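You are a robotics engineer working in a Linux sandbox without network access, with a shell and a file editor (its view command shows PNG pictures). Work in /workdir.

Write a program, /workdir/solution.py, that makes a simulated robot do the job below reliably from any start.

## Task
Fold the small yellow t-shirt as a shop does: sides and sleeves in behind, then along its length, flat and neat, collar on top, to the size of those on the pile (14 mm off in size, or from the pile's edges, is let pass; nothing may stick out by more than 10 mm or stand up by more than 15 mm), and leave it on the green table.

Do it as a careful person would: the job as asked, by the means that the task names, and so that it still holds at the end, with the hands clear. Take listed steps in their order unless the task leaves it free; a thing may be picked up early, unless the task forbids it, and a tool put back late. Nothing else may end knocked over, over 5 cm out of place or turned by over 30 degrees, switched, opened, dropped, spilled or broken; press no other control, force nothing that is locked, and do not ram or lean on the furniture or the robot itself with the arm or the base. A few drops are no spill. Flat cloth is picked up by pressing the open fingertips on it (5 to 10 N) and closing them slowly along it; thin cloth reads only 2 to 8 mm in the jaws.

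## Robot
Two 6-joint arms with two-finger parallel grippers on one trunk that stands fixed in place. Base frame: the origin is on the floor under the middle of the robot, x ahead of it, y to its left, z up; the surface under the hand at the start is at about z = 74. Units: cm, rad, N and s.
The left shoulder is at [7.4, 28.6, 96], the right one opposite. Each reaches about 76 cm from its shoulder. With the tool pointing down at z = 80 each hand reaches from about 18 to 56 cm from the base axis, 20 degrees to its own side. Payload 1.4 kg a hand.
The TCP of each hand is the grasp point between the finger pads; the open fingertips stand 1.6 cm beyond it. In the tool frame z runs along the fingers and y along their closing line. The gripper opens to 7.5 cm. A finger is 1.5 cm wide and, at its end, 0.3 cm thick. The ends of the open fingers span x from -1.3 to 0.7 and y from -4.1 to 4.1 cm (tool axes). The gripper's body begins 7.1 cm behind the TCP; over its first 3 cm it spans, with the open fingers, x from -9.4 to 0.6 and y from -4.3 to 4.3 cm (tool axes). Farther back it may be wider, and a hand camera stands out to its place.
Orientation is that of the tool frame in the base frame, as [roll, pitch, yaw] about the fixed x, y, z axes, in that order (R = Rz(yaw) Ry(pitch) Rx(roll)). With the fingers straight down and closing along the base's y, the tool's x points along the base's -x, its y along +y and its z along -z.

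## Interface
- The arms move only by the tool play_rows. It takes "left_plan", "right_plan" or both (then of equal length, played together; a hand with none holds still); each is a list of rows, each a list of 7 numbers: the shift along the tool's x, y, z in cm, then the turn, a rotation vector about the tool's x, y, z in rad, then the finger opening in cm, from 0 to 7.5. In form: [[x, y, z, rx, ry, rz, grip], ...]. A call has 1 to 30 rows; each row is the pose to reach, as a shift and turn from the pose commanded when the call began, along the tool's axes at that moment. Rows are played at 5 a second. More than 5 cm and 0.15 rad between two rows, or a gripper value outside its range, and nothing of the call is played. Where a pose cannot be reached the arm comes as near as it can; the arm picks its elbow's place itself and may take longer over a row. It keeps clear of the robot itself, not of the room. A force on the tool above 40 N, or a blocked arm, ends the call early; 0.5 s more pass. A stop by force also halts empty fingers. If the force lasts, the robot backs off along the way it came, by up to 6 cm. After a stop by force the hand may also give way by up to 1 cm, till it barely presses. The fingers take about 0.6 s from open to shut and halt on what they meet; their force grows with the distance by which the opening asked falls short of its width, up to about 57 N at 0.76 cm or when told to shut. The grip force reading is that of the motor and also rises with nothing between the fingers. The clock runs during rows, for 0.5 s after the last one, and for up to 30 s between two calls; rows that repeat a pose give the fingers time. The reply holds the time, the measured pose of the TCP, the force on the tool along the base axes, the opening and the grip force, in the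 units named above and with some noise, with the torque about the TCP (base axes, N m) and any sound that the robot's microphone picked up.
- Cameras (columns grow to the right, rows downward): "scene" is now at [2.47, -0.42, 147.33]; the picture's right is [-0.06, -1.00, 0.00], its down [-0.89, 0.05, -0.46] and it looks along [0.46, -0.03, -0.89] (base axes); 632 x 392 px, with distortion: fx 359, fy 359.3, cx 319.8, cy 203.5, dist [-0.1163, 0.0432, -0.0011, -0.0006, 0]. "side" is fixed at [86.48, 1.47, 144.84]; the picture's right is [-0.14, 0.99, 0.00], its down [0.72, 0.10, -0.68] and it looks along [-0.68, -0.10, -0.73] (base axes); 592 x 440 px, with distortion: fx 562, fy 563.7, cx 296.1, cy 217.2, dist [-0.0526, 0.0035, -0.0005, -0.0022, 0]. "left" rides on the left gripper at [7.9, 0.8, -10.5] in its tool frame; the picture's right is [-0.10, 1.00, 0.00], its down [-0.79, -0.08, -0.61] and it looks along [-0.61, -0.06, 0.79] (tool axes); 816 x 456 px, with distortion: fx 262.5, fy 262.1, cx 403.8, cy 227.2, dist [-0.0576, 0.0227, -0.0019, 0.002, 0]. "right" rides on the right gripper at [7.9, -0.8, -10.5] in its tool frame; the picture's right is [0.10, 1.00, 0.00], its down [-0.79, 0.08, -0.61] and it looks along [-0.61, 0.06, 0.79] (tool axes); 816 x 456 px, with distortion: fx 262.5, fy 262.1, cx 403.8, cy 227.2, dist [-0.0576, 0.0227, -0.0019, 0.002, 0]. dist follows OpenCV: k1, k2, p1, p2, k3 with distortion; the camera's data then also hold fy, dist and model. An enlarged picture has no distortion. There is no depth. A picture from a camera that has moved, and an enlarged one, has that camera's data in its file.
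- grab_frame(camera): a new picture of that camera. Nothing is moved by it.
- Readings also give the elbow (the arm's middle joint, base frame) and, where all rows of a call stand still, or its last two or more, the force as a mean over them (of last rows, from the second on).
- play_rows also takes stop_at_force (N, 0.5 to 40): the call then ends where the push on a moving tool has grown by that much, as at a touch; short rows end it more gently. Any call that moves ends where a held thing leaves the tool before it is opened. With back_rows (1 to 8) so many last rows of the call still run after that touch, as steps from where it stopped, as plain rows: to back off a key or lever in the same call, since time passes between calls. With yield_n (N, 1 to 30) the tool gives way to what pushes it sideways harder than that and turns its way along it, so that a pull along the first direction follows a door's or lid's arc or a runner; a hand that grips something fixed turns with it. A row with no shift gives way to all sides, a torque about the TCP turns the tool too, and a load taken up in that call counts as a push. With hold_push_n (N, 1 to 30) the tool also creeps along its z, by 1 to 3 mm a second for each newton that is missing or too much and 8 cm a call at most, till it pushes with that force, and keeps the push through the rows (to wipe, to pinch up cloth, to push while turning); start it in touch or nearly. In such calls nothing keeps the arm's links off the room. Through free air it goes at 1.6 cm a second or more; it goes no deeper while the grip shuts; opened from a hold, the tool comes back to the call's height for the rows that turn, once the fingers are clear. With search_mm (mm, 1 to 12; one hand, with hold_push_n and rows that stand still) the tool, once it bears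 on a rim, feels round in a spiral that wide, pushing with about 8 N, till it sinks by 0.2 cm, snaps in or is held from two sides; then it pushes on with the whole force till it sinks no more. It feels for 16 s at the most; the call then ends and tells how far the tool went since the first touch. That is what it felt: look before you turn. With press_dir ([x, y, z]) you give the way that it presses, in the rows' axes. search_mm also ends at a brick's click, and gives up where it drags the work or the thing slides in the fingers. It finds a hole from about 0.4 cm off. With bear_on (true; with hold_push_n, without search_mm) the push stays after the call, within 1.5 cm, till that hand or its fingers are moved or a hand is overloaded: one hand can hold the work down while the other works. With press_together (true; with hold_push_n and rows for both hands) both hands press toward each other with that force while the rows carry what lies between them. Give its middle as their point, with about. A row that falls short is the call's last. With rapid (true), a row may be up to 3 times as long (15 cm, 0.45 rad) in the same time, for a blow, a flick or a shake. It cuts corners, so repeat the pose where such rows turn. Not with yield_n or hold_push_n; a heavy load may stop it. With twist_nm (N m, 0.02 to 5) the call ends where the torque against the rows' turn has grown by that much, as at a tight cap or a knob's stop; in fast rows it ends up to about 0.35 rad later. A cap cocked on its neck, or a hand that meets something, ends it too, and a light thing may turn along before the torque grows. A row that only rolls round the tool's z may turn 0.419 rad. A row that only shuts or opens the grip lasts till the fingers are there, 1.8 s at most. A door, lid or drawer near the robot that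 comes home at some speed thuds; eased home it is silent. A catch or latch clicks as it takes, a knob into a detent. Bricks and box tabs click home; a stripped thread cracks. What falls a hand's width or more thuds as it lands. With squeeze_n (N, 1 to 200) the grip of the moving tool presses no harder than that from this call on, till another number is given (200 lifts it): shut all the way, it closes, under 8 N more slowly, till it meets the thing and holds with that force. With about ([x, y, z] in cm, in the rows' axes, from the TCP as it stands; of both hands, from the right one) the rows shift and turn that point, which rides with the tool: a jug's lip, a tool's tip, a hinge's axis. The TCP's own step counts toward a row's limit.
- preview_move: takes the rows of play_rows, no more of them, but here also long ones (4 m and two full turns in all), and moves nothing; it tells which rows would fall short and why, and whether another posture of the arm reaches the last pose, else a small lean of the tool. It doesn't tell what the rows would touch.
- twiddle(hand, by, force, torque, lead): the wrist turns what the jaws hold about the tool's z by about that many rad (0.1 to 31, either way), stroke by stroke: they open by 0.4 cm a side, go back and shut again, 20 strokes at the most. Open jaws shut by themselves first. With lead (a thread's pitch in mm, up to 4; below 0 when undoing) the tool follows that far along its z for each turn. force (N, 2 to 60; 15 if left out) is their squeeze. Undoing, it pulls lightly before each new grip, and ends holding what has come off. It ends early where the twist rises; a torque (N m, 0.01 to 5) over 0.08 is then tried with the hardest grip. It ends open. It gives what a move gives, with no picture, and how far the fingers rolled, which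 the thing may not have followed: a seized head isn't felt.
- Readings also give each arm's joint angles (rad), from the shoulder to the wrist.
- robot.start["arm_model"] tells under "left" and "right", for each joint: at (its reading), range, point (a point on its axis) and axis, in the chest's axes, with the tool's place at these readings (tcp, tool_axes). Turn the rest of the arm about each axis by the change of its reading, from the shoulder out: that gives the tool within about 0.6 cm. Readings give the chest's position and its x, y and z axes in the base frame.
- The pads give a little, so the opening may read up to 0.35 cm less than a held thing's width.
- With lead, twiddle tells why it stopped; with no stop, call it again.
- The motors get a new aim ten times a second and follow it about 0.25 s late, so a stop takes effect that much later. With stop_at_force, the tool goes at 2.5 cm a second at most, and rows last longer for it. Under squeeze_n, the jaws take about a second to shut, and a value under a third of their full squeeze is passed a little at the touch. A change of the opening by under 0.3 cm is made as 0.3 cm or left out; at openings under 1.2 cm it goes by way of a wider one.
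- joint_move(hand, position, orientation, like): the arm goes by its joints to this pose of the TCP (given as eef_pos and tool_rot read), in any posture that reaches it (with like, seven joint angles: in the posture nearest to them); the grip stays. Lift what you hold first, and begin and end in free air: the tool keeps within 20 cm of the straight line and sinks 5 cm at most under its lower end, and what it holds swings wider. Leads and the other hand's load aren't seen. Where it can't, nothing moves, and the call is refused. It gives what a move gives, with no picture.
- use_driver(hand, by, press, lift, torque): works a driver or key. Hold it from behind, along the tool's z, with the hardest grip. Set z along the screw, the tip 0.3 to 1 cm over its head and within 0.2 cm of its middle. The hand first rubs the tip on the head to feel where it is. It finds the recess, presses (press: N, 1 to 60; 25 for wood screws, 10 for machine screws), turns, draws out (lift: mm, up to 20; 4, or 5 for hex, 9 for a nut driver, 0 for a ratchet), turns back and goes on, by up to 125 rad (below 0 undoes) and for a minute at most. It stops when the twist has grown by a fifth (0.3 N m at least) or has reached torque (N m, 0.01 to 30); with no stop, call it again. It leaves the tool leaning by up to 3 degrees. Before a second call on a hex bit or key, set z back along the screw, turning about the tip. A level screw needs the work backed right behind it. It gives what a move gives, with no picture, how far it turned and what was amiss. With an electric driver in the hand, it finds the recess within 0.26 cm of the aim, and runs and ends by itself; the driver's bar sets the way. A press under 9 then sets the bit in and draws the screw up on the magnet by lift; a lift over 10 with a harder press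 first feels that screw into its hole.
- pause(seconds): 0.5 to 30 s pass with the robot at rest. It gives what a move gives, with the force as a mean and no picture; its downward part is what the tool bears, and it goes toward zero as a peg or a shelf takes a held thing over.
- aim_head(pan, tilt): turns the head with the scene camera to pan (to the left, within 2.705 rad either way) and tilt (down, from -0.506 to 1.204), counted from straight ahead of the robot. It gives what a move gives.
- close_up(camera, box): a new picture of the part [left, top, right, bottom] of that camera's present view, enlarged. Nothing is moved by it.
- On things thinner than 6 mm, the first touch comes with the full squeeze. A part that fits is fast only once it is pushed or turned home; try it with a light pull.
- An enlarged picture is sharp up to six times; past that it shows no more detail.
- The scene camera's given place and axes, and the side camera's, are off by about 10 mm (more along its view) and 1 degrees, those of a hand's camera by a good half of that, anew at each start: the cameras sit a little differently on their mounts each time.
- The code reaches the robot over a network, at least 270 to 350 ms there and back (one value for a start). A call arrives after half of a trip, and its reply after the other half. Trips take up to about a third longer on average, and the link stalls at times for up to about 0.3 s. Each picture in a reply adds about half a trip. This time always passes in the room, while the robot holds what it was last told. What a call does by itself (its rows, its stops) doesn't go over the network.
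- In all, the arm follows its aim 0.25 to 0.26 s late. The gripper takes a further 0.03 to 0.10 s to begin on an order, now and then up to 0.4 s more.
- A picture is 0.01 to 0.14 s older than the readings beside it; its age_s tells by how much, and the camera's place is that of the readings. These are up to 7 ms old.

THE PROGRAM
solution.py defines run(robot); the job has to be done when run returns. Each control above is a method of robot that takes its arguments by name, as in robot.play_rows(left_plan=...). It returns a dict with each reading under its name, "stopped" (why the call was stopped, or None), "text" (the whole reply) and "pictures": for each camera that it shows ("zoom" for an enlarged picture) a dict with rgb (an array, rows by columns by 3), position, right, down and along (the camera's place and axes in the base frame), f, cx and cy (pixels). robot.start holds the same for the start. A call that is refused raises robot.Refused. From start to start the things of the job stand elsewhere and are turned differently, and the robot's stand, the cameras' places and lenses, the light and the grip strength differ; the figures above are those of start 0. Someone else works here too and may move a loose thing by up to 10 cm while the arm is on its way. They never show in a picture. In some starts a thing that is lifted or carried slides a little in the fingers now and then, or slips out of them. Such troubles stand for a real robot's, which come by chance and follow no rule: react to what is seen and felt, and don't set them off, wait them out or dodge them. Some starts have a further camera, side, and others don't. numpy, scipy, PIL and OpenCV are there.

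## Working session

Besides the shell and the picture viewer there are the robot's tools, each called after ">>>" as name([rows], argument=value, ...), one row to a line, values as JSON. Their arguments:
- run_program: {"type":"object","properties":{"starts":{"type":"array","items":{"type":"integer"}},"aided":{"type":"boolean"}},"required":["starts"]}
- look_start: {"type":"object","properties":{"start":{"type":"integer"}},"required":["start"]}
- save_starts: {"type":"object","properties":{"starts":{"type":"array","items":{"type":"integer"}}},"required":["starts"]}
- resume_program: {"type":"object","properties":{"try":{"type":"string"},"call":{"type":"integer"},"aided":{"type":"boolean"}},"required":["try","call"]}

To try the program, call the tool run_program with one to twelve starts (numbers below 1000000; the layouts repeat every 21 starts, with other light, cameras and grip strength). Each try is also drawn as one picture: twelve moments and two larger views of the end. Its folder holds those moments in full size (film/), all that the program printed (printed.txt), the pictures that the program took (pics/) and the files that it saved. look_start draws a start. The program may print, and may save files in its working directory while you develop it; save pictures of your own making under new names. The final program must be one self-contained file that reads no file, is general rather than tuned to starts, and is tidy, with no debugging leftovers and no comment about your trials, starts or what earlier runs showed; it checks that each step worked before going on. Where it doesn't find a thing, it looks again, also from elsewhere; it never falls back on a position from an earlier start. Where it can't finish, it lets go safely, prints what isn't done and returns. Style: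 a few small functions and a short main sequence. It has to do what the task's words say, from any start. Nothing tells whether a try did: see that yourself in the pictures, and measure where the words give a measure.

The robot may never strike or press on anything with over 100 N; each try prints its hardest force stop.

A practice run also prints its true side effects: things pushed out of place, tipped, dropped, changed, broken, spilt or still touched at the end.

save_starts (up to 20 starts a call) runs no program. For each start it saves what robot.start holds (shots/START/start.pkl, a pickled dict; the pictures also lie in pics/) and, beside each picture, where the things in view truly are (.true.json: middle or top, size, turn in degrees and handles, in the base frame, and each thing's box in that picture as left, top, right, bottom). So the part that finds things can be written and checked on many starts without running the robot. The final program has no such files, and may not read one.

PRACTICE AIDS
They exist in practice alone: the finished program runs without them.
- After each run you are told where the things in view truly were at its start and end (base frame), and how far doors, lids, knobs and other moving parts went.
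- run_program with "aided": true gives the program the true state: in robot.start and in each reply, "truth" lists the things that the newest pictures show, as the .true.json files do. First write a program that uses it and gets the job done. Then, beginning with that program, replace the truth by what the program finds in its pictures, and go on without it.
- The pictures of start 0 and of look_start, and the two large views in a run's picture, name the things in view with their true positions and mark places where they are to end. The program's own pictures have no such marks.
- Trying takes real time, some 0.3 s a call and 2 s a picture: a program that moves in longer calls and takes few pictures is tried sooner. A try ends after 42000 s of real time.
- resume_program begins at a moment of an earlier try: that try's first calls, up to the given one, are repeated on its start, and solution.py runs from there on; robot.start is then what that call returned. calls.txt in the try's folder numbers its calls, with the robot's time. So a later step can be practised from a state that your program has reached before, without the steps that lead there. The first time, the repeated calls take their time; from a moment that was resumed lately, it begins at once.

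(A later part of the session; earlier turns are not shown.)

View /workdir/tmp/a.png

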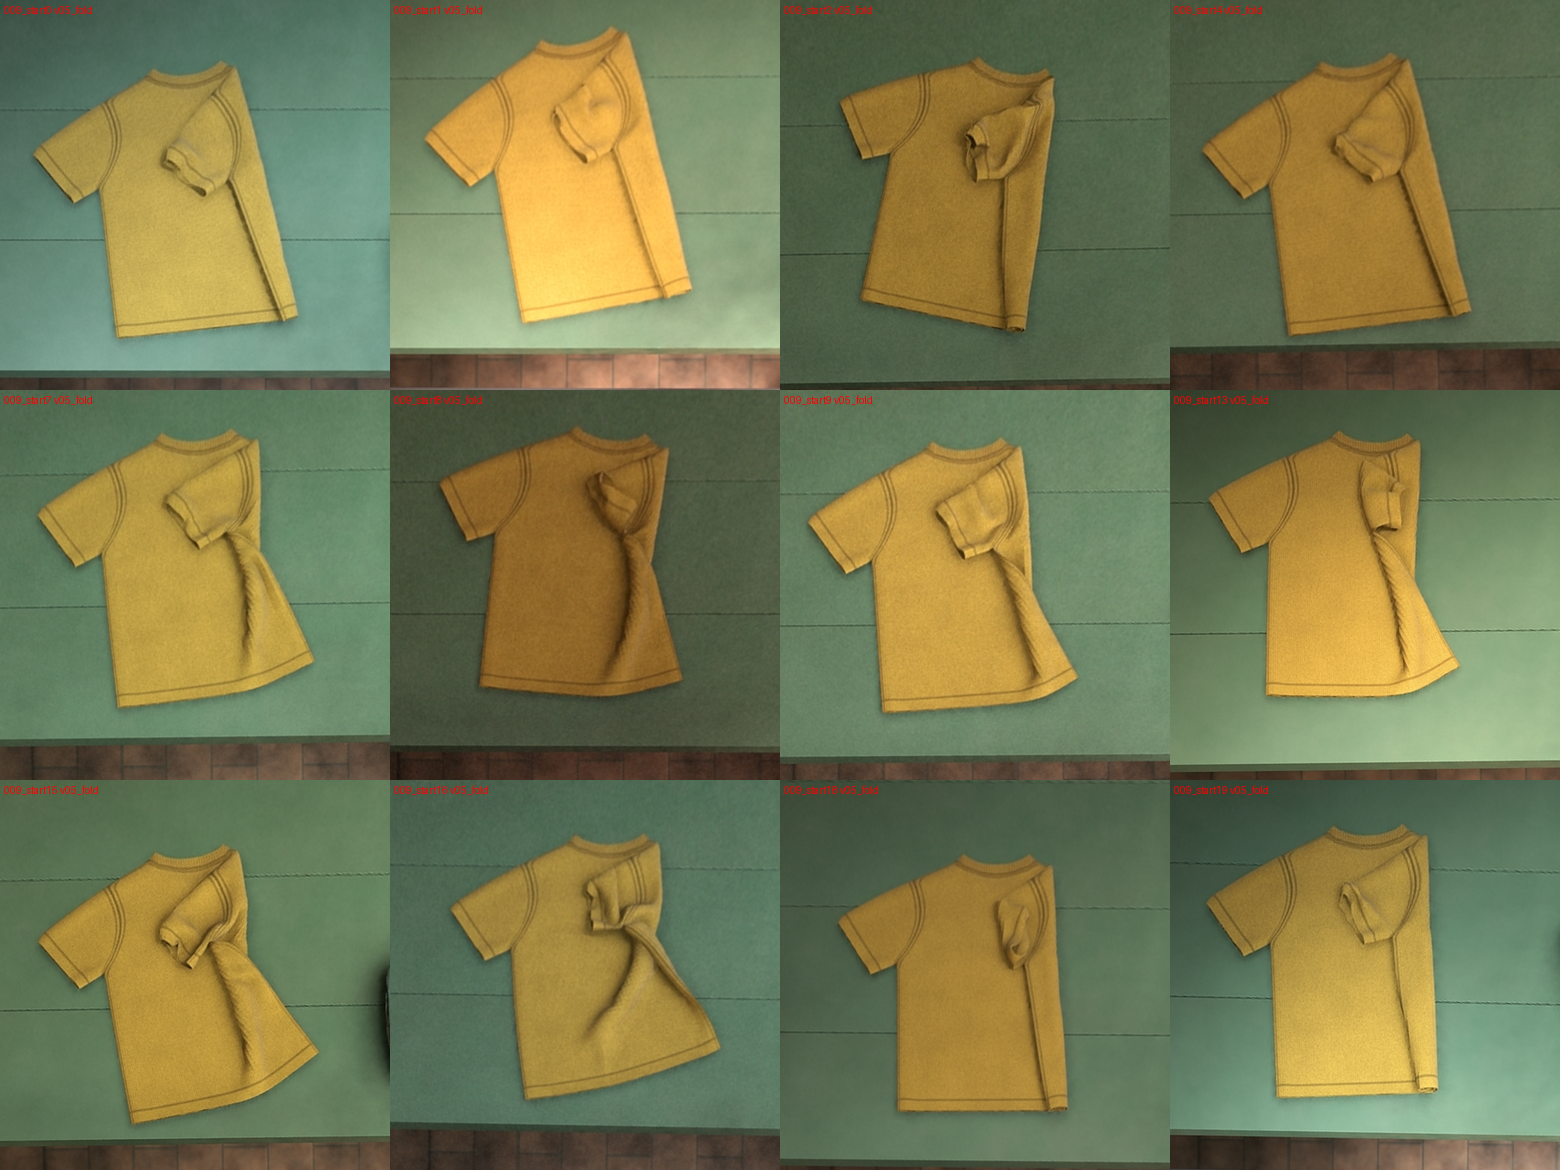

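```bash
cd /workdir && cat lib.py
```

```text
import time
import cv2
import numpy as np
from scipy.spatial.transform import Rotation as Rot
from scipy.spatial import cKDTree
from scipy.optimize import least_squares
TZ=74.0
np.set_printoptions(precision=2,suppress=True)
def log(*a):
    with open('log.txt','a') as f: print(*a,file=f)
BASE={'left':np.array([6.,30]),'right':np.array([6.,-30])}
TIP=np.array([0.5,0,1.6])
def tool(az,tilt):
    return Rot.from_euler('z',az)*Rot.from_euler('y',-tilt)*Rot.from_matrix(np.diag([-1.,1,-1]))
def project(p,X):
    d=np.asarray(X,float)-p['position']; z=d@p['along']
    x,y=d@p['right']/z,d@p['down']/z
    if p.get('dist') is not None:
        k1,k2,p1,p2,k3=p['dist']; r=np.minimum(x*x+y*y,4); g=1+k1*r+k2*r*r
        x,y=x*g+2*p1*x*y+p2*(r+2*x*x),y*g+p1*(r+2*y*y)+2*p2*x*y
    return np.stack([p['cx']+p['f']*x,p['cy']+p.get('fy',p['f'])*y],-1)
def ortho(p,c,half=30,res=0.1,z=TZ+0.3):
    s=np.arange(half,-half,-res); X,Y=np.meshgrid(c[0]+s,c[1]+s,indexing='ij')
    uv=project(p,np.stack([X,Y,np.full_like(X,z)],-1)).astype(np.float32)
    return cv2.remap(np.ascontiguousarray(p['rgb']),uv[...,0],uv[...,1],cv2.INTER_LINEAR)
class Bot:
    def __init__(b,robot):
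        b.r=robot; b.s=dict(robot.start); b.n=0; b.t0=time.time()
        if 'left_eef_pos' not in b.s: b.s.update(robot.pause(seconds=0.5))
        b.g={h:(0 if b.s[h+'_grip_width']<1.0 else b.s[h+'_grip_width']) for h in BASE}
        b.cam=None; b.off={h:np.zeros(3) for h in BASE}; b.turn={h:Rot.identity() for h in BASE}; b.tipv={}
        b.cmd={h:b.pose(h)+(b.g[h],) for h in BASE}
    def pose(b,h):
        R=Rot.from_euler('xyz',b.s[h+'_tool_rot']); return np.array(b.s[h+'_eef_pos'])+R.apply(TIP),R
    def log(b,tag,hs):
        for h in hs:
            p,R=b.pose(h)
            log(f"[{b.s['t']:.0f}s/{time.time()-b.t0:.0f}] {tag} {h[0]} tip {np.round(p+b.off[h],2)} F {b.s[h+'_force']} w {b.s[h+'_grip_width']} ff {b.s[h+'_finger_force']}",b.s['stopped'] or '')
    def at(b,h): return b.pose(h)[0]+b.off[h]
    def go(b,ways,step=3.0,tag='go',fine=False,**kw):
        """ways: hand -> list of (tip, R[, grip]); equal lengths"""
        P={}
        for h in ways:
            lag=b.cmd[h][0]-b.pose(h)[0] if fine else 0
            P[h]=[b.cmd[h]]
            for w in ways[h]: P[h].append((np.array(w[0],float)-b.off[h]+lag,b.turn[h].inv()*w[1],w[2] if len(w)>2 else P[h][-1][2]))
        b.run(P,step,tag,**kw)
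    def by(b,h,moves,step=3.0,tag='by',**kw):
        p,R,g=b.cmd[h]; b.run({h:[b.cmd[h]]+[(p+d,R,w) for d,w in moves]},step,tag,**kw)
    def run(b,P,step,tag,**kw):
        D={h:[] for h in P}
        for i in range(len(next(iter(P.values())))-1):
            n=int(np.ceil(max(max(np.linalg.norm(P[h][i+1][0]-P[h][i][0])/step,(P[h][i][1].inv()*P[h][i+1][1]).magnitude()/0.13,1e-3) for h in P)))
            for h in P:
                (p0,R0,g0),(p1,R1,g1)=P[h][i],P[h][i+1]; w=(R0.inv()*R1).as_rotvec()
                D[h]+=[(p0+(p1-p0)*k/n,R0*Rot.from_rotvec(w*k/n),g0+(g1-g0)*k/n) for k in range(1,n+1)]
        for a in range(0,len(next(iter(D.values()))),30):
            plans={}
            for h in P:
                p0,R0,_=b.cmd[h]; t0=p0-R0.apply(TIP)
                plans[h+'_plan']=[[float(v) for v in np.r_[R0.inv().apply(p-R.apply(TIP)-t0),(R0.inv()*R).as_rotvec(),np.clip(g,0,7.5)]] for p,R,g in D[h][a:a+30]]
                b.cmd[h]=D[h][a:a+30][-1]
            b.s.update(b.r.play_rows(**plans,**kw)); b.log(tag,P)
            odd=[l for l in b.s['text'].split('\n') if not l.startswith(('left_','right_','t:','chest','head','left joints','right joints'))]
            if odd or b.s['stopped']:
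                log('      !',odd)
                for h in P: b.cmd[h]=b.pose(h)+(b.cmd[h][2],)
                break
    def zoom(b,c,half=30,name=None,camera='scene',res=0.1):
        if camera!='scene' or b.cam is None:
            p=b.r.grab_frame(camera=camera)['pictures'][camera]
            if camera=='scene': b.cam=p
        else: p=b.cam
        uv=project(p,[[c[0]+i*half,c[1]+j*half,TZ] for i in(-1,1) for j in(-1,1)])
        H,W=p['rgb'].shape[:2]
        lo=np.clip(uv.min(0),0,[W-20,H-20]);hi=np.clip(uv.max(0),20,[W,H])
        r=b.r.close_up(camera=camera,box=[int(v) for v in (*lo,*hi)]); p=r['pictures']['zoom']
        for o in r.get('truth') or []:
            if 'yellow' in o['name']: log('   truth',name,{k:o[k] for k in o if k in('own_corners','top_z','neck','lies_open')}); b.truth=o
        if name: b.save(ortho(p,c,half,res),name)
        return p
    def snap(b,camera,name):
        p=b.r.grab_frame(camera=camera)['pictures'][camera]; b.save(p['rgb'],name+'_'+camera); return p
    def save(b,im,name):
        b.n+=1; cv2.imwrite(f'v{b.n:02d}_{name}.png',np.ascontiguousarray(im[...,::-1]))
    def head(b,c):
        b.s.update(b.r.aim_head(pan=float(np.arctan2(c[1],c[0]+3)),tilt=float(np.arctan2(148-TZ,np.hypot(*c[:2])-3)))); b.cam=None
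    def sight(b,h,ref,name=None,keep=True):
        p=b.r.grab_frame(camera=h)['pictures'][h]; tip,R=b.pose(h); w=b.s[h+'_grip_width']
        if name: b.save(p['rgb'],name+'_'+h)
        first=h not in b.tipv
        if first:
            b.tipv[h]=finger_tips(p,tip,R,w); log('   tipv',b.tipv[h])
        seen=p['position']+R.apply(b.tipv[h]); x0=np.r_[b.off[h]+tip-seen,b.turn[h].as_rotvec()]
        x,q,n=register(p,seen,gripper_mask(p,seen,R,w),ref,x0,np.array([2,2,1.5,.06,.06,.06])*(1 if first else 0.5),45 if first else 32)
        off=seen+x[:3]-tip
        log(f'   sight {h} at {np.round(tip+off,2)} off {np.round(off,2)} turn {np.round(np.degrees(x[3:]),1)} q {q:.2f} n {n}')
        if keep: b.off[h]=off; b.turn[h]=Rot.from_rotvec(x[3:])
        return off
PARK={'left':([30,24,96],tool(-0.2,0)),'right':([18,-54,96],tool(-1.0,0))}
def shirt_truth(s):
    o=[o for o in s['truth'] if 'yellow' in o['name']][0]
    c=np.array(o['own_corners'])[:,:2]; hem=(c[0]+c[1])/2; v=c[2]-c[3]; v/=np.linalg.norm(v)
    return hem,np.array([v[1],-v[0]]),v

HALF=[(0,0),(0,13.45),(20.2,13.65),(19.2,17.4),(26.4,21.5),(31.2,14.3),(34.9,5.9),(35.9,4.7),(35.0,2.4),(34.7,0)]
SHAPE=np.array(HALF+[(a,-s) for a,s in HALF[-2::-1]])
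def densify(poly,step=0.1):
    return np.vstack([np.linspace(a,b,max(2,int(np.linalg.norm(b-a)/step)),endpoint=False) for a,b in zip(poly[:-1],poly[1:])])
def rays(p,uv):
    K=np.array([[p['f'],0,p['cx']],[0,p.get('fy',p['f']),p['cy']],[0,0,1.]])
    d=np.zeros(5) if p.get('dist') is None else np.array(p['dist'],float)
    xy=cv2.undistortPoints(np.asarray(uv,float).reshape(-1,1,2),K,d).reshape(-1,2)
    return xy[:,:1]*p['right']+xy[:,1:]*p['down']+p['along']
def hit(o,d,z=TZ+0.25):
    return (o+d*((z-o[2])/np.minimum(d[:,2:],-1e-3)))[:,:2]
def colours(rgb):
    r,g,b=cv2.split(cv2.GaussianBlur(rgb.astype(np.float32),(0,0),1.0))
    yellow=(g-b>0.22*(g+b))&(r>1.0*g)&(r>35)
    green=(g>1.08*r)&(g>b)&(g>40)
    return yellow,green
def edge_pixels(p,reach=4):
    yellow,green=colours(p['rgb'])
    yellow=cv2.morphologyEx(yellow.astype(np.uint8),cv2.MORPH_OPEN,np.ones((3,3),np.uint8))
    green=cv2.morphologyEx(green.astype(np.uint8),cv2.MORPH_OPEN,np.ones((2,2),np.uint8))
    near=cv2.dilate(green,np.ones((2*reach+1,)*2,np.uint8))
    cs=[c[:,0] for c in cv2.findContours(yellow,cv2.RETR_EXTERNAL,cv2.CHAIN_APPROX_NONE)[0] if cv2.contourArea(c)>400]
    c=np.vstack(cs) if cs else np.zeros((0,2),int); H,W=yellow.shape
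    return c[(near[c[:,1],c[:,0]]>0)&(c.min(1)>2)&(c[:,0]<W-3)&(c[:,1]<H-3)]
def outline(p,z=TZ+0.25):
    return hit(p['position'],rays(p,edge_pixels(p)),z)
class Frame:
    def __init__(f,x,y,th,k=1.0): f.x=np.array([x,y,th,k]); f.o=np.array([x,y]); f.th=th; f.k=k; f.u=np.array([np.cos(th),np.sin(th)]); f.v=np.array([-f.u[1],f.u[0]])
    def __call__(f,a,s,z=0): return np.r_[f.o+f.k*(a*f.u+s*f.v),TZ+z]
    def local(f,P): return np.c_[(P[:,:2]-f.o)@f.u,(P[:,:2]-f.o)@f.v]/f.k
    def world(f,Q): return f.o+f.k*(Q[:,:1]*f.u+Q[:,1:]*f.v)
def fit(P,ref,f0,scale=False,sig=(1.5,0.3)):
    T=cKDTree(ref); P=P[::max(1,len(P)//400)]; x=f0.x[:4 if scale else 3]
    mk=lambda x:Frame(*x) if scale else Frame(*x,f0.k)
    res=lambda x:T.query(mk(x).local(P))[0]
    for s in sig: x=least_squares(res,x,loss='cauchy',f_scale=s,x_scale=[1,1,.05,.05][:len(x)],max_nfev=30).x
    return mk(x),float((res(x)<0.5).mean())
def find_shirt(P):
    c=(P.min(0)+P.max(0))/2; ref=densify(SHAPE)
    return max((fit(P,ref,Frame(*(c-17.5*np.array([np.cos(t),np.sin(t)])),t),True) for t in(-0.3,0,0.3)),key=lambda r:r[1])
def finger_tips(p,tip,R,w):
    """middle of the fingertips in the tool's axes, from the camera"""
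    red=cv2.GaussianBlur(p['rgb'][...,0].astype(np.float32),(0,0),0.7); uv=[]
    for y in(-1,1):
        u,v=project(p,tip+R.apply([0,y*(w/2+0.2),0])).astype(int)
        win=red[v-28:v+32,u-30:u+30]; n,lab=cv2.connectedComponents((win<0.66*np.median(win[:25])).astype(np.uint8))
        if not lab[-1].any(): return None
        ys,xs=np.nonzero(lab==np.bincount(lab[-1][lab[-1]>0]).argmax())
        if ys.min()==0: return None
        uv.append([u-30+xs[ys<=ys.min()+2].mean(),v-28+ys.min()])
    d=R.inv().apply(rays(p,uv)); d/=np.linalg.norm(d[:,[0,2]],axis=1)[:,None]
    return d.mean(0)*(w+0.5)/(d[1,1]-d[0,1])
def gripper_mask(p,tip,R,w):
    m=np.zeros(p['rgb'].shape[:2],np.uint8)
    parts=[[(0.2,y*w/2,0.2),(0.2,y*(w/2+0.5),0.2),(-2,y*w/2,0),(-8,y*w/2,-7),(0.2,y*w/2,-8),(0.2,y*(w/2+2.4),-7)] for y in(-1,1)]
    parts.append([(x,y,z) for x,z in((0.3,-7.3),(1,-12)) for y in(-6.5,6.5)])
    for q in parts: cv2.fillConvexPoly(m,cv2.convexHull(project(p,tip+R.apply(q)).astype(np.int32)),1)
    return cv2.dilate(m,np.ones((13,13),np.uint8))>0
def register(p,tip,hidden,ref,x0,sd,reach=32):
    """error of the tip's place and of the hand's turn, from the cloth's outline in a hand picture"""
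    uv=edge_pixels(p); d=rays(p,uv[~hidden[uv[:,1],uv[:,0]]]); d/=np.linalg.norm(d,axis=1)[:,None]
    d=d[(d[:,2]<-0.25)&(np.linalg.norm(hit(p['position'],d)-tip[:2],axis=1)<reach)]
    d=d[::max(1,len(d)//200)]; T=cKDTree(ref); arm=p['position']-tip; wt=np.sqrt(-d[:,2])
    def res(x):
        Q=Rot.from_rotvec(x[3:]); return T.query(hit(tip+x[:3]+Q.apply(arm),Q.apply(d)))[0]*wt
    x=x0
    for s,n in((1.5,30),(0.5,60),(0.2,100)):
        x=least_squares(lambda x:np.r_[np.sqrt(np.log1p((res(x)/s)**2)*n/len(d)),(x-x0)/sd],x,x_scale=sd,max_nfev=25).x
    return x,float((res(x)<0.3).mean()),len(d)
def least_tilt(h,poses,az,most=48.0):
    for t in np.arange(0.1,0.66,0.05):
        if max(stretch(h,P,L*tool(az,t)) for P,L in poses)<most: break
    return t
def stretch(h,tip,R):
    W=tip+R.apply([-4.3,0,-16.7]-TIP); r=np.r_[W[:2]-BASE[h],0]; r/=np.linalg.norm(r)
    n=np.array([-r[1],r[0],0]); z=R.apply([0,0,1]); z=z-n*(z@n); z/=np.linalg.norm(z)
    return np.linalg.norm(W-7.4*z-np.r_[BASE[h]+2*r[:2],96])
```

```bash
cd /workdir && cat steps.py && cat exp.py && cat ids.py && cat mk.sh && cat sheet.py && ls runs | tail -30 && nproc
```

```text
UP=np.array([0,0,1.]); I=Rot.identity()
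def look(b,name):
    b.go({h:[PARK[h]] for h in PARK},4.5)
    p=b.zoom(b.c,26,name); b.ref=outline(p,TZ+0.4); return b.ref
def refit(P,F,keep=lambda a,s:np.abs(s)<99):
    ref=densify(SHAPE); ref=ref[keep(*ref.T)]; return fit(P[keep(*F.local(P).T)],ref,F,sig=(0.8,0.25))
def side_line(P,F,sg,lo=2,hi=32):
    a,s=F.local(P).T; k=(a>lo)&(a<hi)&(sg*s>4)&(sg*s<12.5)
    if k.sum()<20: return None
    x=least_squares(lambda x:x[0]+x[1]*a[k]/34-sg*s[k],[np.median(sg*s[k]),0],loss='cauchy',f_scale=0.2).x
    return np.round([x[0],x[0]+x[1],a[k].min(),a[k].max()],2)
def pinch(b,h,P,R,out,w,top=0.0,pin=1.2,n=6,name='p'):
    """P: where the inner finger goes; out: unit vector to the outer finger"""
    mid=P+out*w/2
    b.go({h:[(mid+UP*(top+7),R,w),(mid+UP*(top+4),R)]},4,'over'); b.sight(h,b.ref)
    b.go({h:[(mid+UP*(top+2),R)]},1,'near',fine=True)
    b.go({h:[(mid+UP*(top+0.5),R),(mid+UP*(top-1.2),R)]},0.8,'press',fine=True)
    for i in range(2):
        if b.s[h+'_force'][2]<4.5: b.by(h,[(-UP*.5,w),(-UP,w)],tag='more')
    got=b.at(h)-out*w/2; b.snap(h,name+'press')
    b.by(h,[(-out*pin*(w-g)/2,g) for g in list(np.linspace(w,0,n+1)[1:])+[0]],tag='shut')
    return got
def track(b,P,F,keep):
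    ref=b.F.local(b.ref); ref=ref[keep(*ref.T)]; return fit(P[keep(*F.local(P).T)],ref,F,sig=(0.8,0.25))
def flip(b,h,F,sg,a=23.7,s=17.8,w=4.0,da=(0,0,0),fl=8.15,short=0.8,lean=0.45,high=0.7,pin=1.6,speed=3):
    b.F=F; out=np.r_[sg*F.v,0]; L=lambda k:Rot.from_rotvec(np.r_[F.u,0]*sg*lean*k)
    tilt=least_tilt(h,[(F(a,sg*(s+2),3),I),(F(a,sg*(2*fl-s-2),5),L(1))],F.th,49); R=tool(F.th,tilt); log('FLIP',sg,'tilt',round(tilt,2),a,s,da,high,pin)
    b.go({h:[(F(a,sg*(2*fl-s),9),L(1)*R,w)]},4.5); b.sight(h,b.ref); place=b.off[h],b.turn[h]
    got=F.local(pinch(b,h,F(a,sg*s),R,out,w,pin=pin)[None])[0]; a,s=got[0],abs(got[1])
    r=s-fl; arc=lambda t:(F(a+np.interp(t/np.pi,[0,.5,.8,1],[0,*da]),sg*(fl+(r-short*t/np.pi)*np.cos(t)),1.5+high*r*np.sin(t)),L(t/np.pi)*R)
    b.go({h:[(b.at(h)+UP*2,R)]+[arc(t) for t in(0.6,1.0,1.4)]},3,'rise')
    keep=lambda a,s:(sg*s<5)
    F2,q=track(b,outline(b.zoom(b.c,26),TZ+0.4),F,keep); log('   PICK',got,'shift',F2.x-F.x,round(q,2)); F=F2
    b.zoom(b.c,26,'mid',camera='side')
    b.off[h],b.turn[h]=place
    b.go({h:[arc(t) for t in(1.8,2.2,2.55)]},speed,'fall'); b.zoom(b.c,26,'late',camera='side')
    b.go({h:[arc(2.85)]},speed,'fall'); b.go({h:[arc(np.pi)]},1.5,'land',fine=True); placed=b.at(h)
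    back=-(L(1)*R).apply([0,0,1]); back-=np.r_[F.u,0]*(back[:2]@F.u)
    b.by(h,[(UP*0.5,1.0),(UP*1.2+back*0.5,2.0),(UP*1.5+back*3,2.0),(UP*6+back*4,2.0)],2.5,'free')
    b.go({h:[PARK[h]]},4.5); P=outline(b.zoom(b.c,26,'fold'),TZ+0.4); F2,q=track(b,P,F,keep); b.ref=P
    log('   PLACE',F2.local(placed[None])[0],round(placed[2]-TZ,1),'LINE',side_line(P,F2,sg),'shift',F2.x-F.x,round(q,2))
    return F2
def run(robot):
    b=Bot(robot); hem,u,v=shirt_truth(robot.start); b.c=hem+17*u; k=IDS[round(robot.start['left_eef_pos'][0],2)]
    b.head(b.c); F,q=find_shirt(look(b,'start')); log(F.x,q)
    h='right'; b.go({h:[(F(12,0,14),tool(F.th,0.1))]},4.5); b.sight(h,b.ref)
    i=[0,1,2,4,7,8,9,13,15,16,18,19].index(k)
    kw=[dict(da=(-1.2,-2.2,0)),dict(da=(-2.5,-3,0)),dict(high=1.0),dict(high=1.0,da=(-1.2,-2.2,0)),dict(high=1.25),dict(high=0.5,da=(-1.2,-2.2,0))][i//2]
    if i%2: kw.update(a=25.2,s=18.7)
    flip(b,h,F,-1,**kw)
IDS={26.79: 0, 32.2: 1, 26.49: 2, 35.89: 3, 26.38: 4, 32.88: 5, 26.74: 6, 34.92: 7, 26.81: 8, 36.35: 9, 25.7: 10, 26.31: 11, 34.96: 12, 36.34: 13, 33.79: 14, 34.76: 15, 35.92: 16, 30.74: 17, 33.12: 18, 35.36: 19}
#!/bin/bash
cd /workdir; cat lib.py ids.py steps.py ${1:-exp.py} > solution.py; python3 -m py_compile solution.py
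import sys,glob
from PIL import Image, ImageDraw
def sheet(fs,out='/workdir/tmp/a.png',W=1600,H=380):
    ims=[]
    for f in fs:
        im=Image.open(f).convert('RGB'); im=im.resize((int(im.width*H/im.height),H),Image.LANCZOS)
        ImageDraw.Draw(im).text((4,4),f.split('/')[-2][-12:]+' '+f.split('/')[-1][:-4],fill=(255,0,0)); ims.append(im)
    x=y=0;pos=[];mw=0
    for im in ims:
        if x+im.width>W: x=0;y+=H
        pos.append((x,y)); x+=im.width; mw=max(mw,x)
    S=Image.new('RGB',(mw,y+H))
    for im,p in zip(ims,pos): S.paste(im,p)
    S.save(out)
if __name__=='__main__':
    H=int(sys.argv[1]); fs=[]
    for a in sys.argv[2:]: fs+=sorted(glob.glob(a))
    sheet(fs,H=H)
002_start1
003_start0
004_start0
005_start19
006_start1
006_start15
006_start19
006_start8
007_start1
007_start8
008_start1
008_start15
008_start19
008_start2
008_start8
009_start0
009_start1
009_start13
009_start15
009_start16
009_start18
009_start19
009_start2
009_start4
009_start7
009_start8
009_start9
2
```

```bash
cd /workdir && ls runs/009_start19 runs/009_start19/* | head -80 && cat runs/009_start19/log.txt && python3 sheet.py 380 'runs/009_start19/v*' 'runs/009_start1/v*fold*' 'runs/009_start0/v*fold*'
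```

```text
runs/009_start19/calls.txt
runs/009_start19/film.png
runs/009_start19/log.txt
runs/009_start19/printed.txt
runs/009_start19/solution.py
runs/009_start19/v01_start.png
runs/009_start19/v02_ppress_right.png
runs/009_start19/v03_mid.png
runs/009_start19/v04_late.png
runs/009_start19/v05_fold.png

runs/009_start19:
calls.txt
film
film.png
log.txt
pics
printed.txt
solution.py
v01_start.png
v02_ppress_right.png
v03_mid.png
v04_late.png
v05_fold.png

runs/009_start19/film:
00_0s.png
01_5s.png
02_5s.png
03_11s.png
04_18s.png
05_18s.png
06_24s.png
07_24s.png
08_30s.png
09_37s.png
10_37s.png
11_37s.png

runs/009_start19/pics:
000_left.json
000_left.png
000_right.json
000_right.png
000_scene.json
000_scene.png
000_side.json
000_side.png
003_scene.json
003_scene.png
004_zoom.json
004_zoom.png
006_right.json
006_right.png
009_right.json
009_right.png
011_right.json
011_right.png
016_right.json
016_right.png
020_zoom.json
020_zoom.png
021_side.json
021_side.png
022_zoom.json
022_zoom.png
024_side.json
024_side.png
025_zoom.json
025_zoom.png
032_zoom.json
032_zoom.png
[4s/13] go l tip [30.41 23.63 96.03] F [0.9, 0.0, 0.5] w 7.51 ff 0.0 
[4s/13] go r tip [ 18.2  -53.84  95.95] F [-1.5, 1.7, -1.0] w 7.51 ff 0.1 
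   truth start {'top_z': 74.9, 'own_corners': [[27.8, -24.3, 74.2], [27.9, 2.6, 74.5], [54.9, 10.0, 74.3], [54.8, -31.8, 74.3]], 'lies_open': 1.0, 'neck': [62.1, -11.0, 74.2]}
[ 27.86 -10.42  -0.02   1.  ] 0.9724770642201835
[9s/29] go r tip [ 40.23 -10.46  88.07] F [-1.8, -1.6, -0.4] w 7.51 ff 0.2 
   tipv [-7.19  0.79 12.69]
   sight right at [ 40.62 -11.47  87.9 ] off [ 0.4  -1.02 -0.16] turn [-2.3  2.6  0.7] q 1.00 n 230
FLIP -1 tilt 0.6 25.2 18.7 (-1.2, -2.2, 0) 0.5 1.6
[11s/37] go r tip [52.76 -8.74 83.22] F [-0.8, -1.2, -0.2] w 4.0 ff 0.1 
   sight right at [53.12 -8.92 83.03] off [ 0.76 -1.21 -0.35] turn [-4.2  2.8  0.1] q 1.00 n 228
[14s/47] over r tip [ 53.06 -31.78  78.75] F [0.6, -0.3, 0.7] w 4.0 ff 0.1 
   sight right at [ 52.06 -30.53  77.76] off [-0.24  0.05 -1.34] turn [-1.6  3.2 -1.2] q 1.00 n 201
[16s/54] near r tip [ 51.81 -31.22  75.4 ] F [-1.2, 0.0, 1.0] w 4.0 ff 0.2 
[18s/102] press r tip [ 53.52 -31.75  74.01] F [-1.2, 0.5, 3.9] w 4.0 ff 0.5 
[19s/165] more r tip [ 54.44 -31.87  73.97] F [-2.0, 0.5, 6.3] w 4.0 ff 0.3 
[22s/312] shut r tip [ 54.93 -29.45  74.08] F [-1.4, -2.0, 4.6] w 0.14 ff 57.4 
[24s/441] rise r tip [ 53.6  -20.74  80.49] F [0.6, -0.7, -0.2] w 0.14 ff 58.0 
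   truth None {'top_z': 81.5, 'own_corners': [[29.7, -26.3, 74.3], [28.3, 0.6, 74.4], [54.5, 9.4, 74.3], [55.3, -22.6, 81.2]], 'lies_open': 0.98, 'neck': [63.0, -11.0, 74.2]}
   PICK [ 27.04 -18.87] shift [ 0.95 -2.19  0.06  0.  ] 1.0
   truth mid {'top_z': 81.5, 'own_corners': [[29.7, -26.3, 74.3], [28.3, 0.6, 74.4], [54.5, 9.4, 74.3], [55.3, -22.6, 81.2]], 'lies_open': 0.98, 'neck': [63.0, -11.0, 74.2]}
[28s/523] fall r tip [ 53.52 -11.17  78.94] F [-0.9, -1.3, 0.3] w 0.14 ff 57.8 
   truth late {'top_z': 79.5, 'own_corners': [[29.0, -21.2, 75.3], [28.3, 0.6, 74.4], [54.5, 9.4, 74.3], [54.5, -12.3, 79.1]], 'lies_open': 0.84, 'neck': [63.0, -11.0, 74.2]}
[30s/566] fall r tip [54.66 -9.94 77.65] F [-0.5, -0.3, 0.4] w 0.14 ff 58.3 
[31s/595] land r tip [55.86 -9.66 75.47] F [-2.6, -2.2, 0.7] w 0.14 ff 58.1 
[33s/650] free r tip [55.71 -8.63 82.45] F [0.0, -0.6, -1.4] w 2.05 ff 0.1 
[37s/659] go r tip [ 17.88 -53.94  96.15] F [-0.5, 1.0, -1.2] w 2.05 ff 0.0 
   truth fold {'top_z': 76.4, 'own_corners': [[29.6, -19.0, 74.7], [28.3, 0.6, 74.5], [54.5, 9.4, 74.2], [55.1, -7.7, 76.1]], 'lies_open': 0.8, 'neck': [63.0, -11.0, 74.2]}
   PLACE [27.14  1.86] 1.5 LINE [ 7.89  7.75  2.06 31.85] shift [ 0.01  0.   -0.    0.  ] 1.0
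```

View /workdir/tmp/a.png

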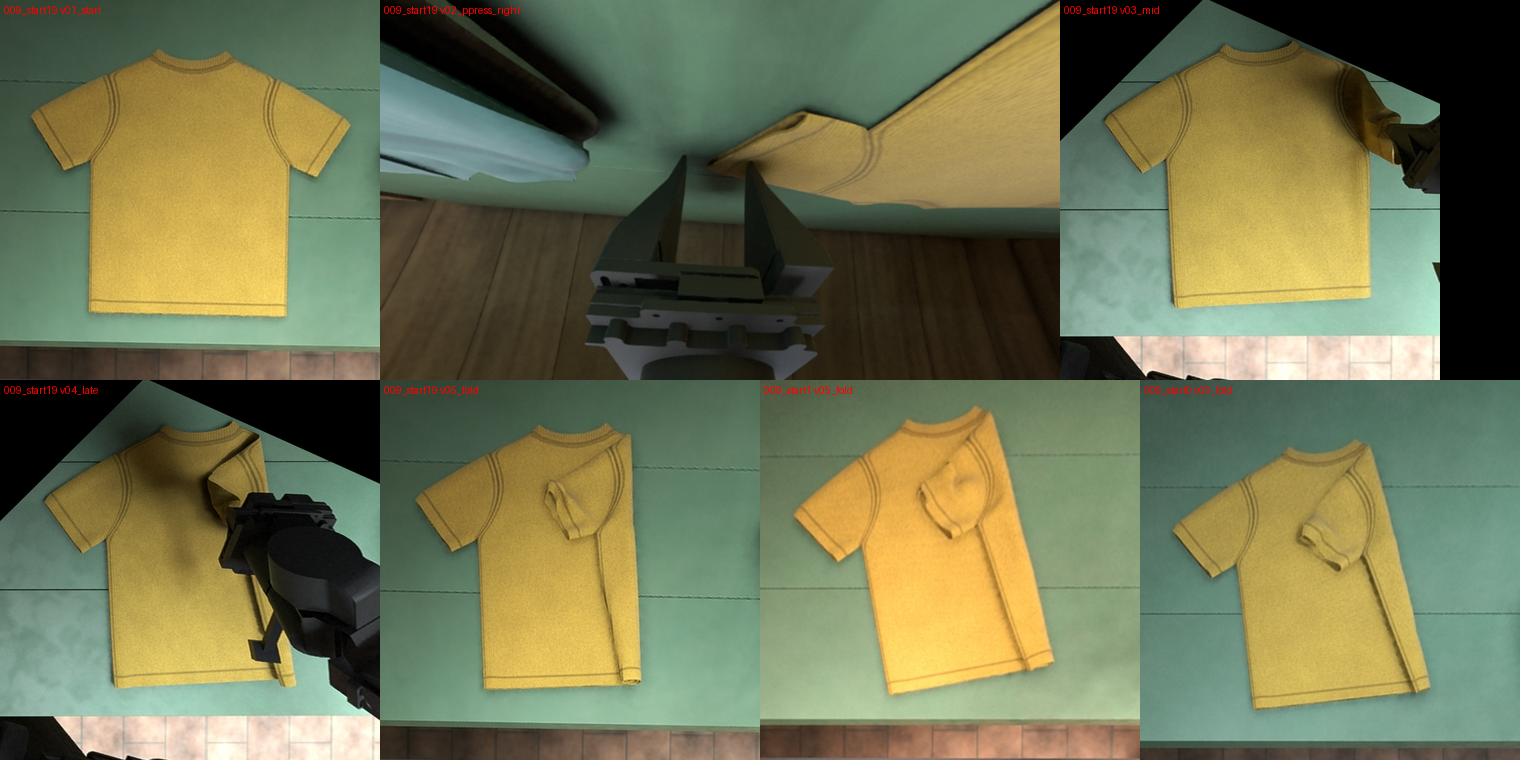

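View /workdir/start0/pics/000_scene.png

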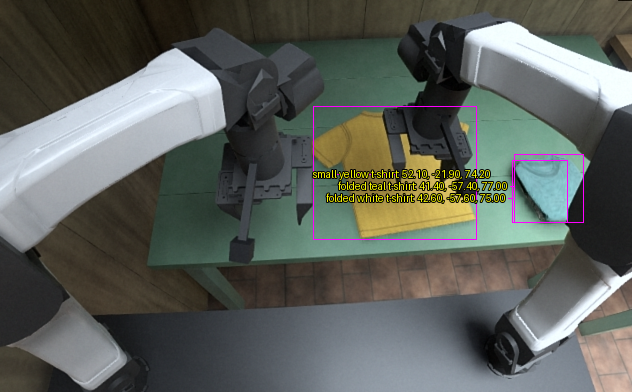

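```bash
cd /workdir && python3 sheet.py 392 'runs/009_start19/film/08*' 'runs/009_start0/film/08*' 'runs/009_start4/film/08*' 'runs/009_start1/film/08*' 'runs/009_start2/film/08*' 'runs/009_start18/film/08*'; cat runs/009_start19/calls.txt | cut -c1-150 | head -50
```

```text
1 1.3 s aim_head
2 4.4 s play_rows
3 4.8 s grab_frame
4 5.2 s close_up
5 8.7 s play_rows
6 9.0 s grab_frame
7 11.3 s play_rows
8 11.6 s grab_frame
9 14.1 s play_rows
10 14.4 s grab_frame
11 16.1 s play_rows
12 18.0 s play_rows
13 19.2 s play_rows
14 19.5 s grab_frame
15 21.9 s play_rows
16 24.3 s play_rows
17 24.6 s close_up
18 25.1 s grab_frame
19 25.6 s close_up
20 27.8 s play_rows
21 28.1 s grab_frame
22 28.6 s close_up
23 29.7 s play_rows
24 30.9 s play_rows
25 33.0 s play_rows
26 36.6 s play_rows
27 36.9 s close_up
```

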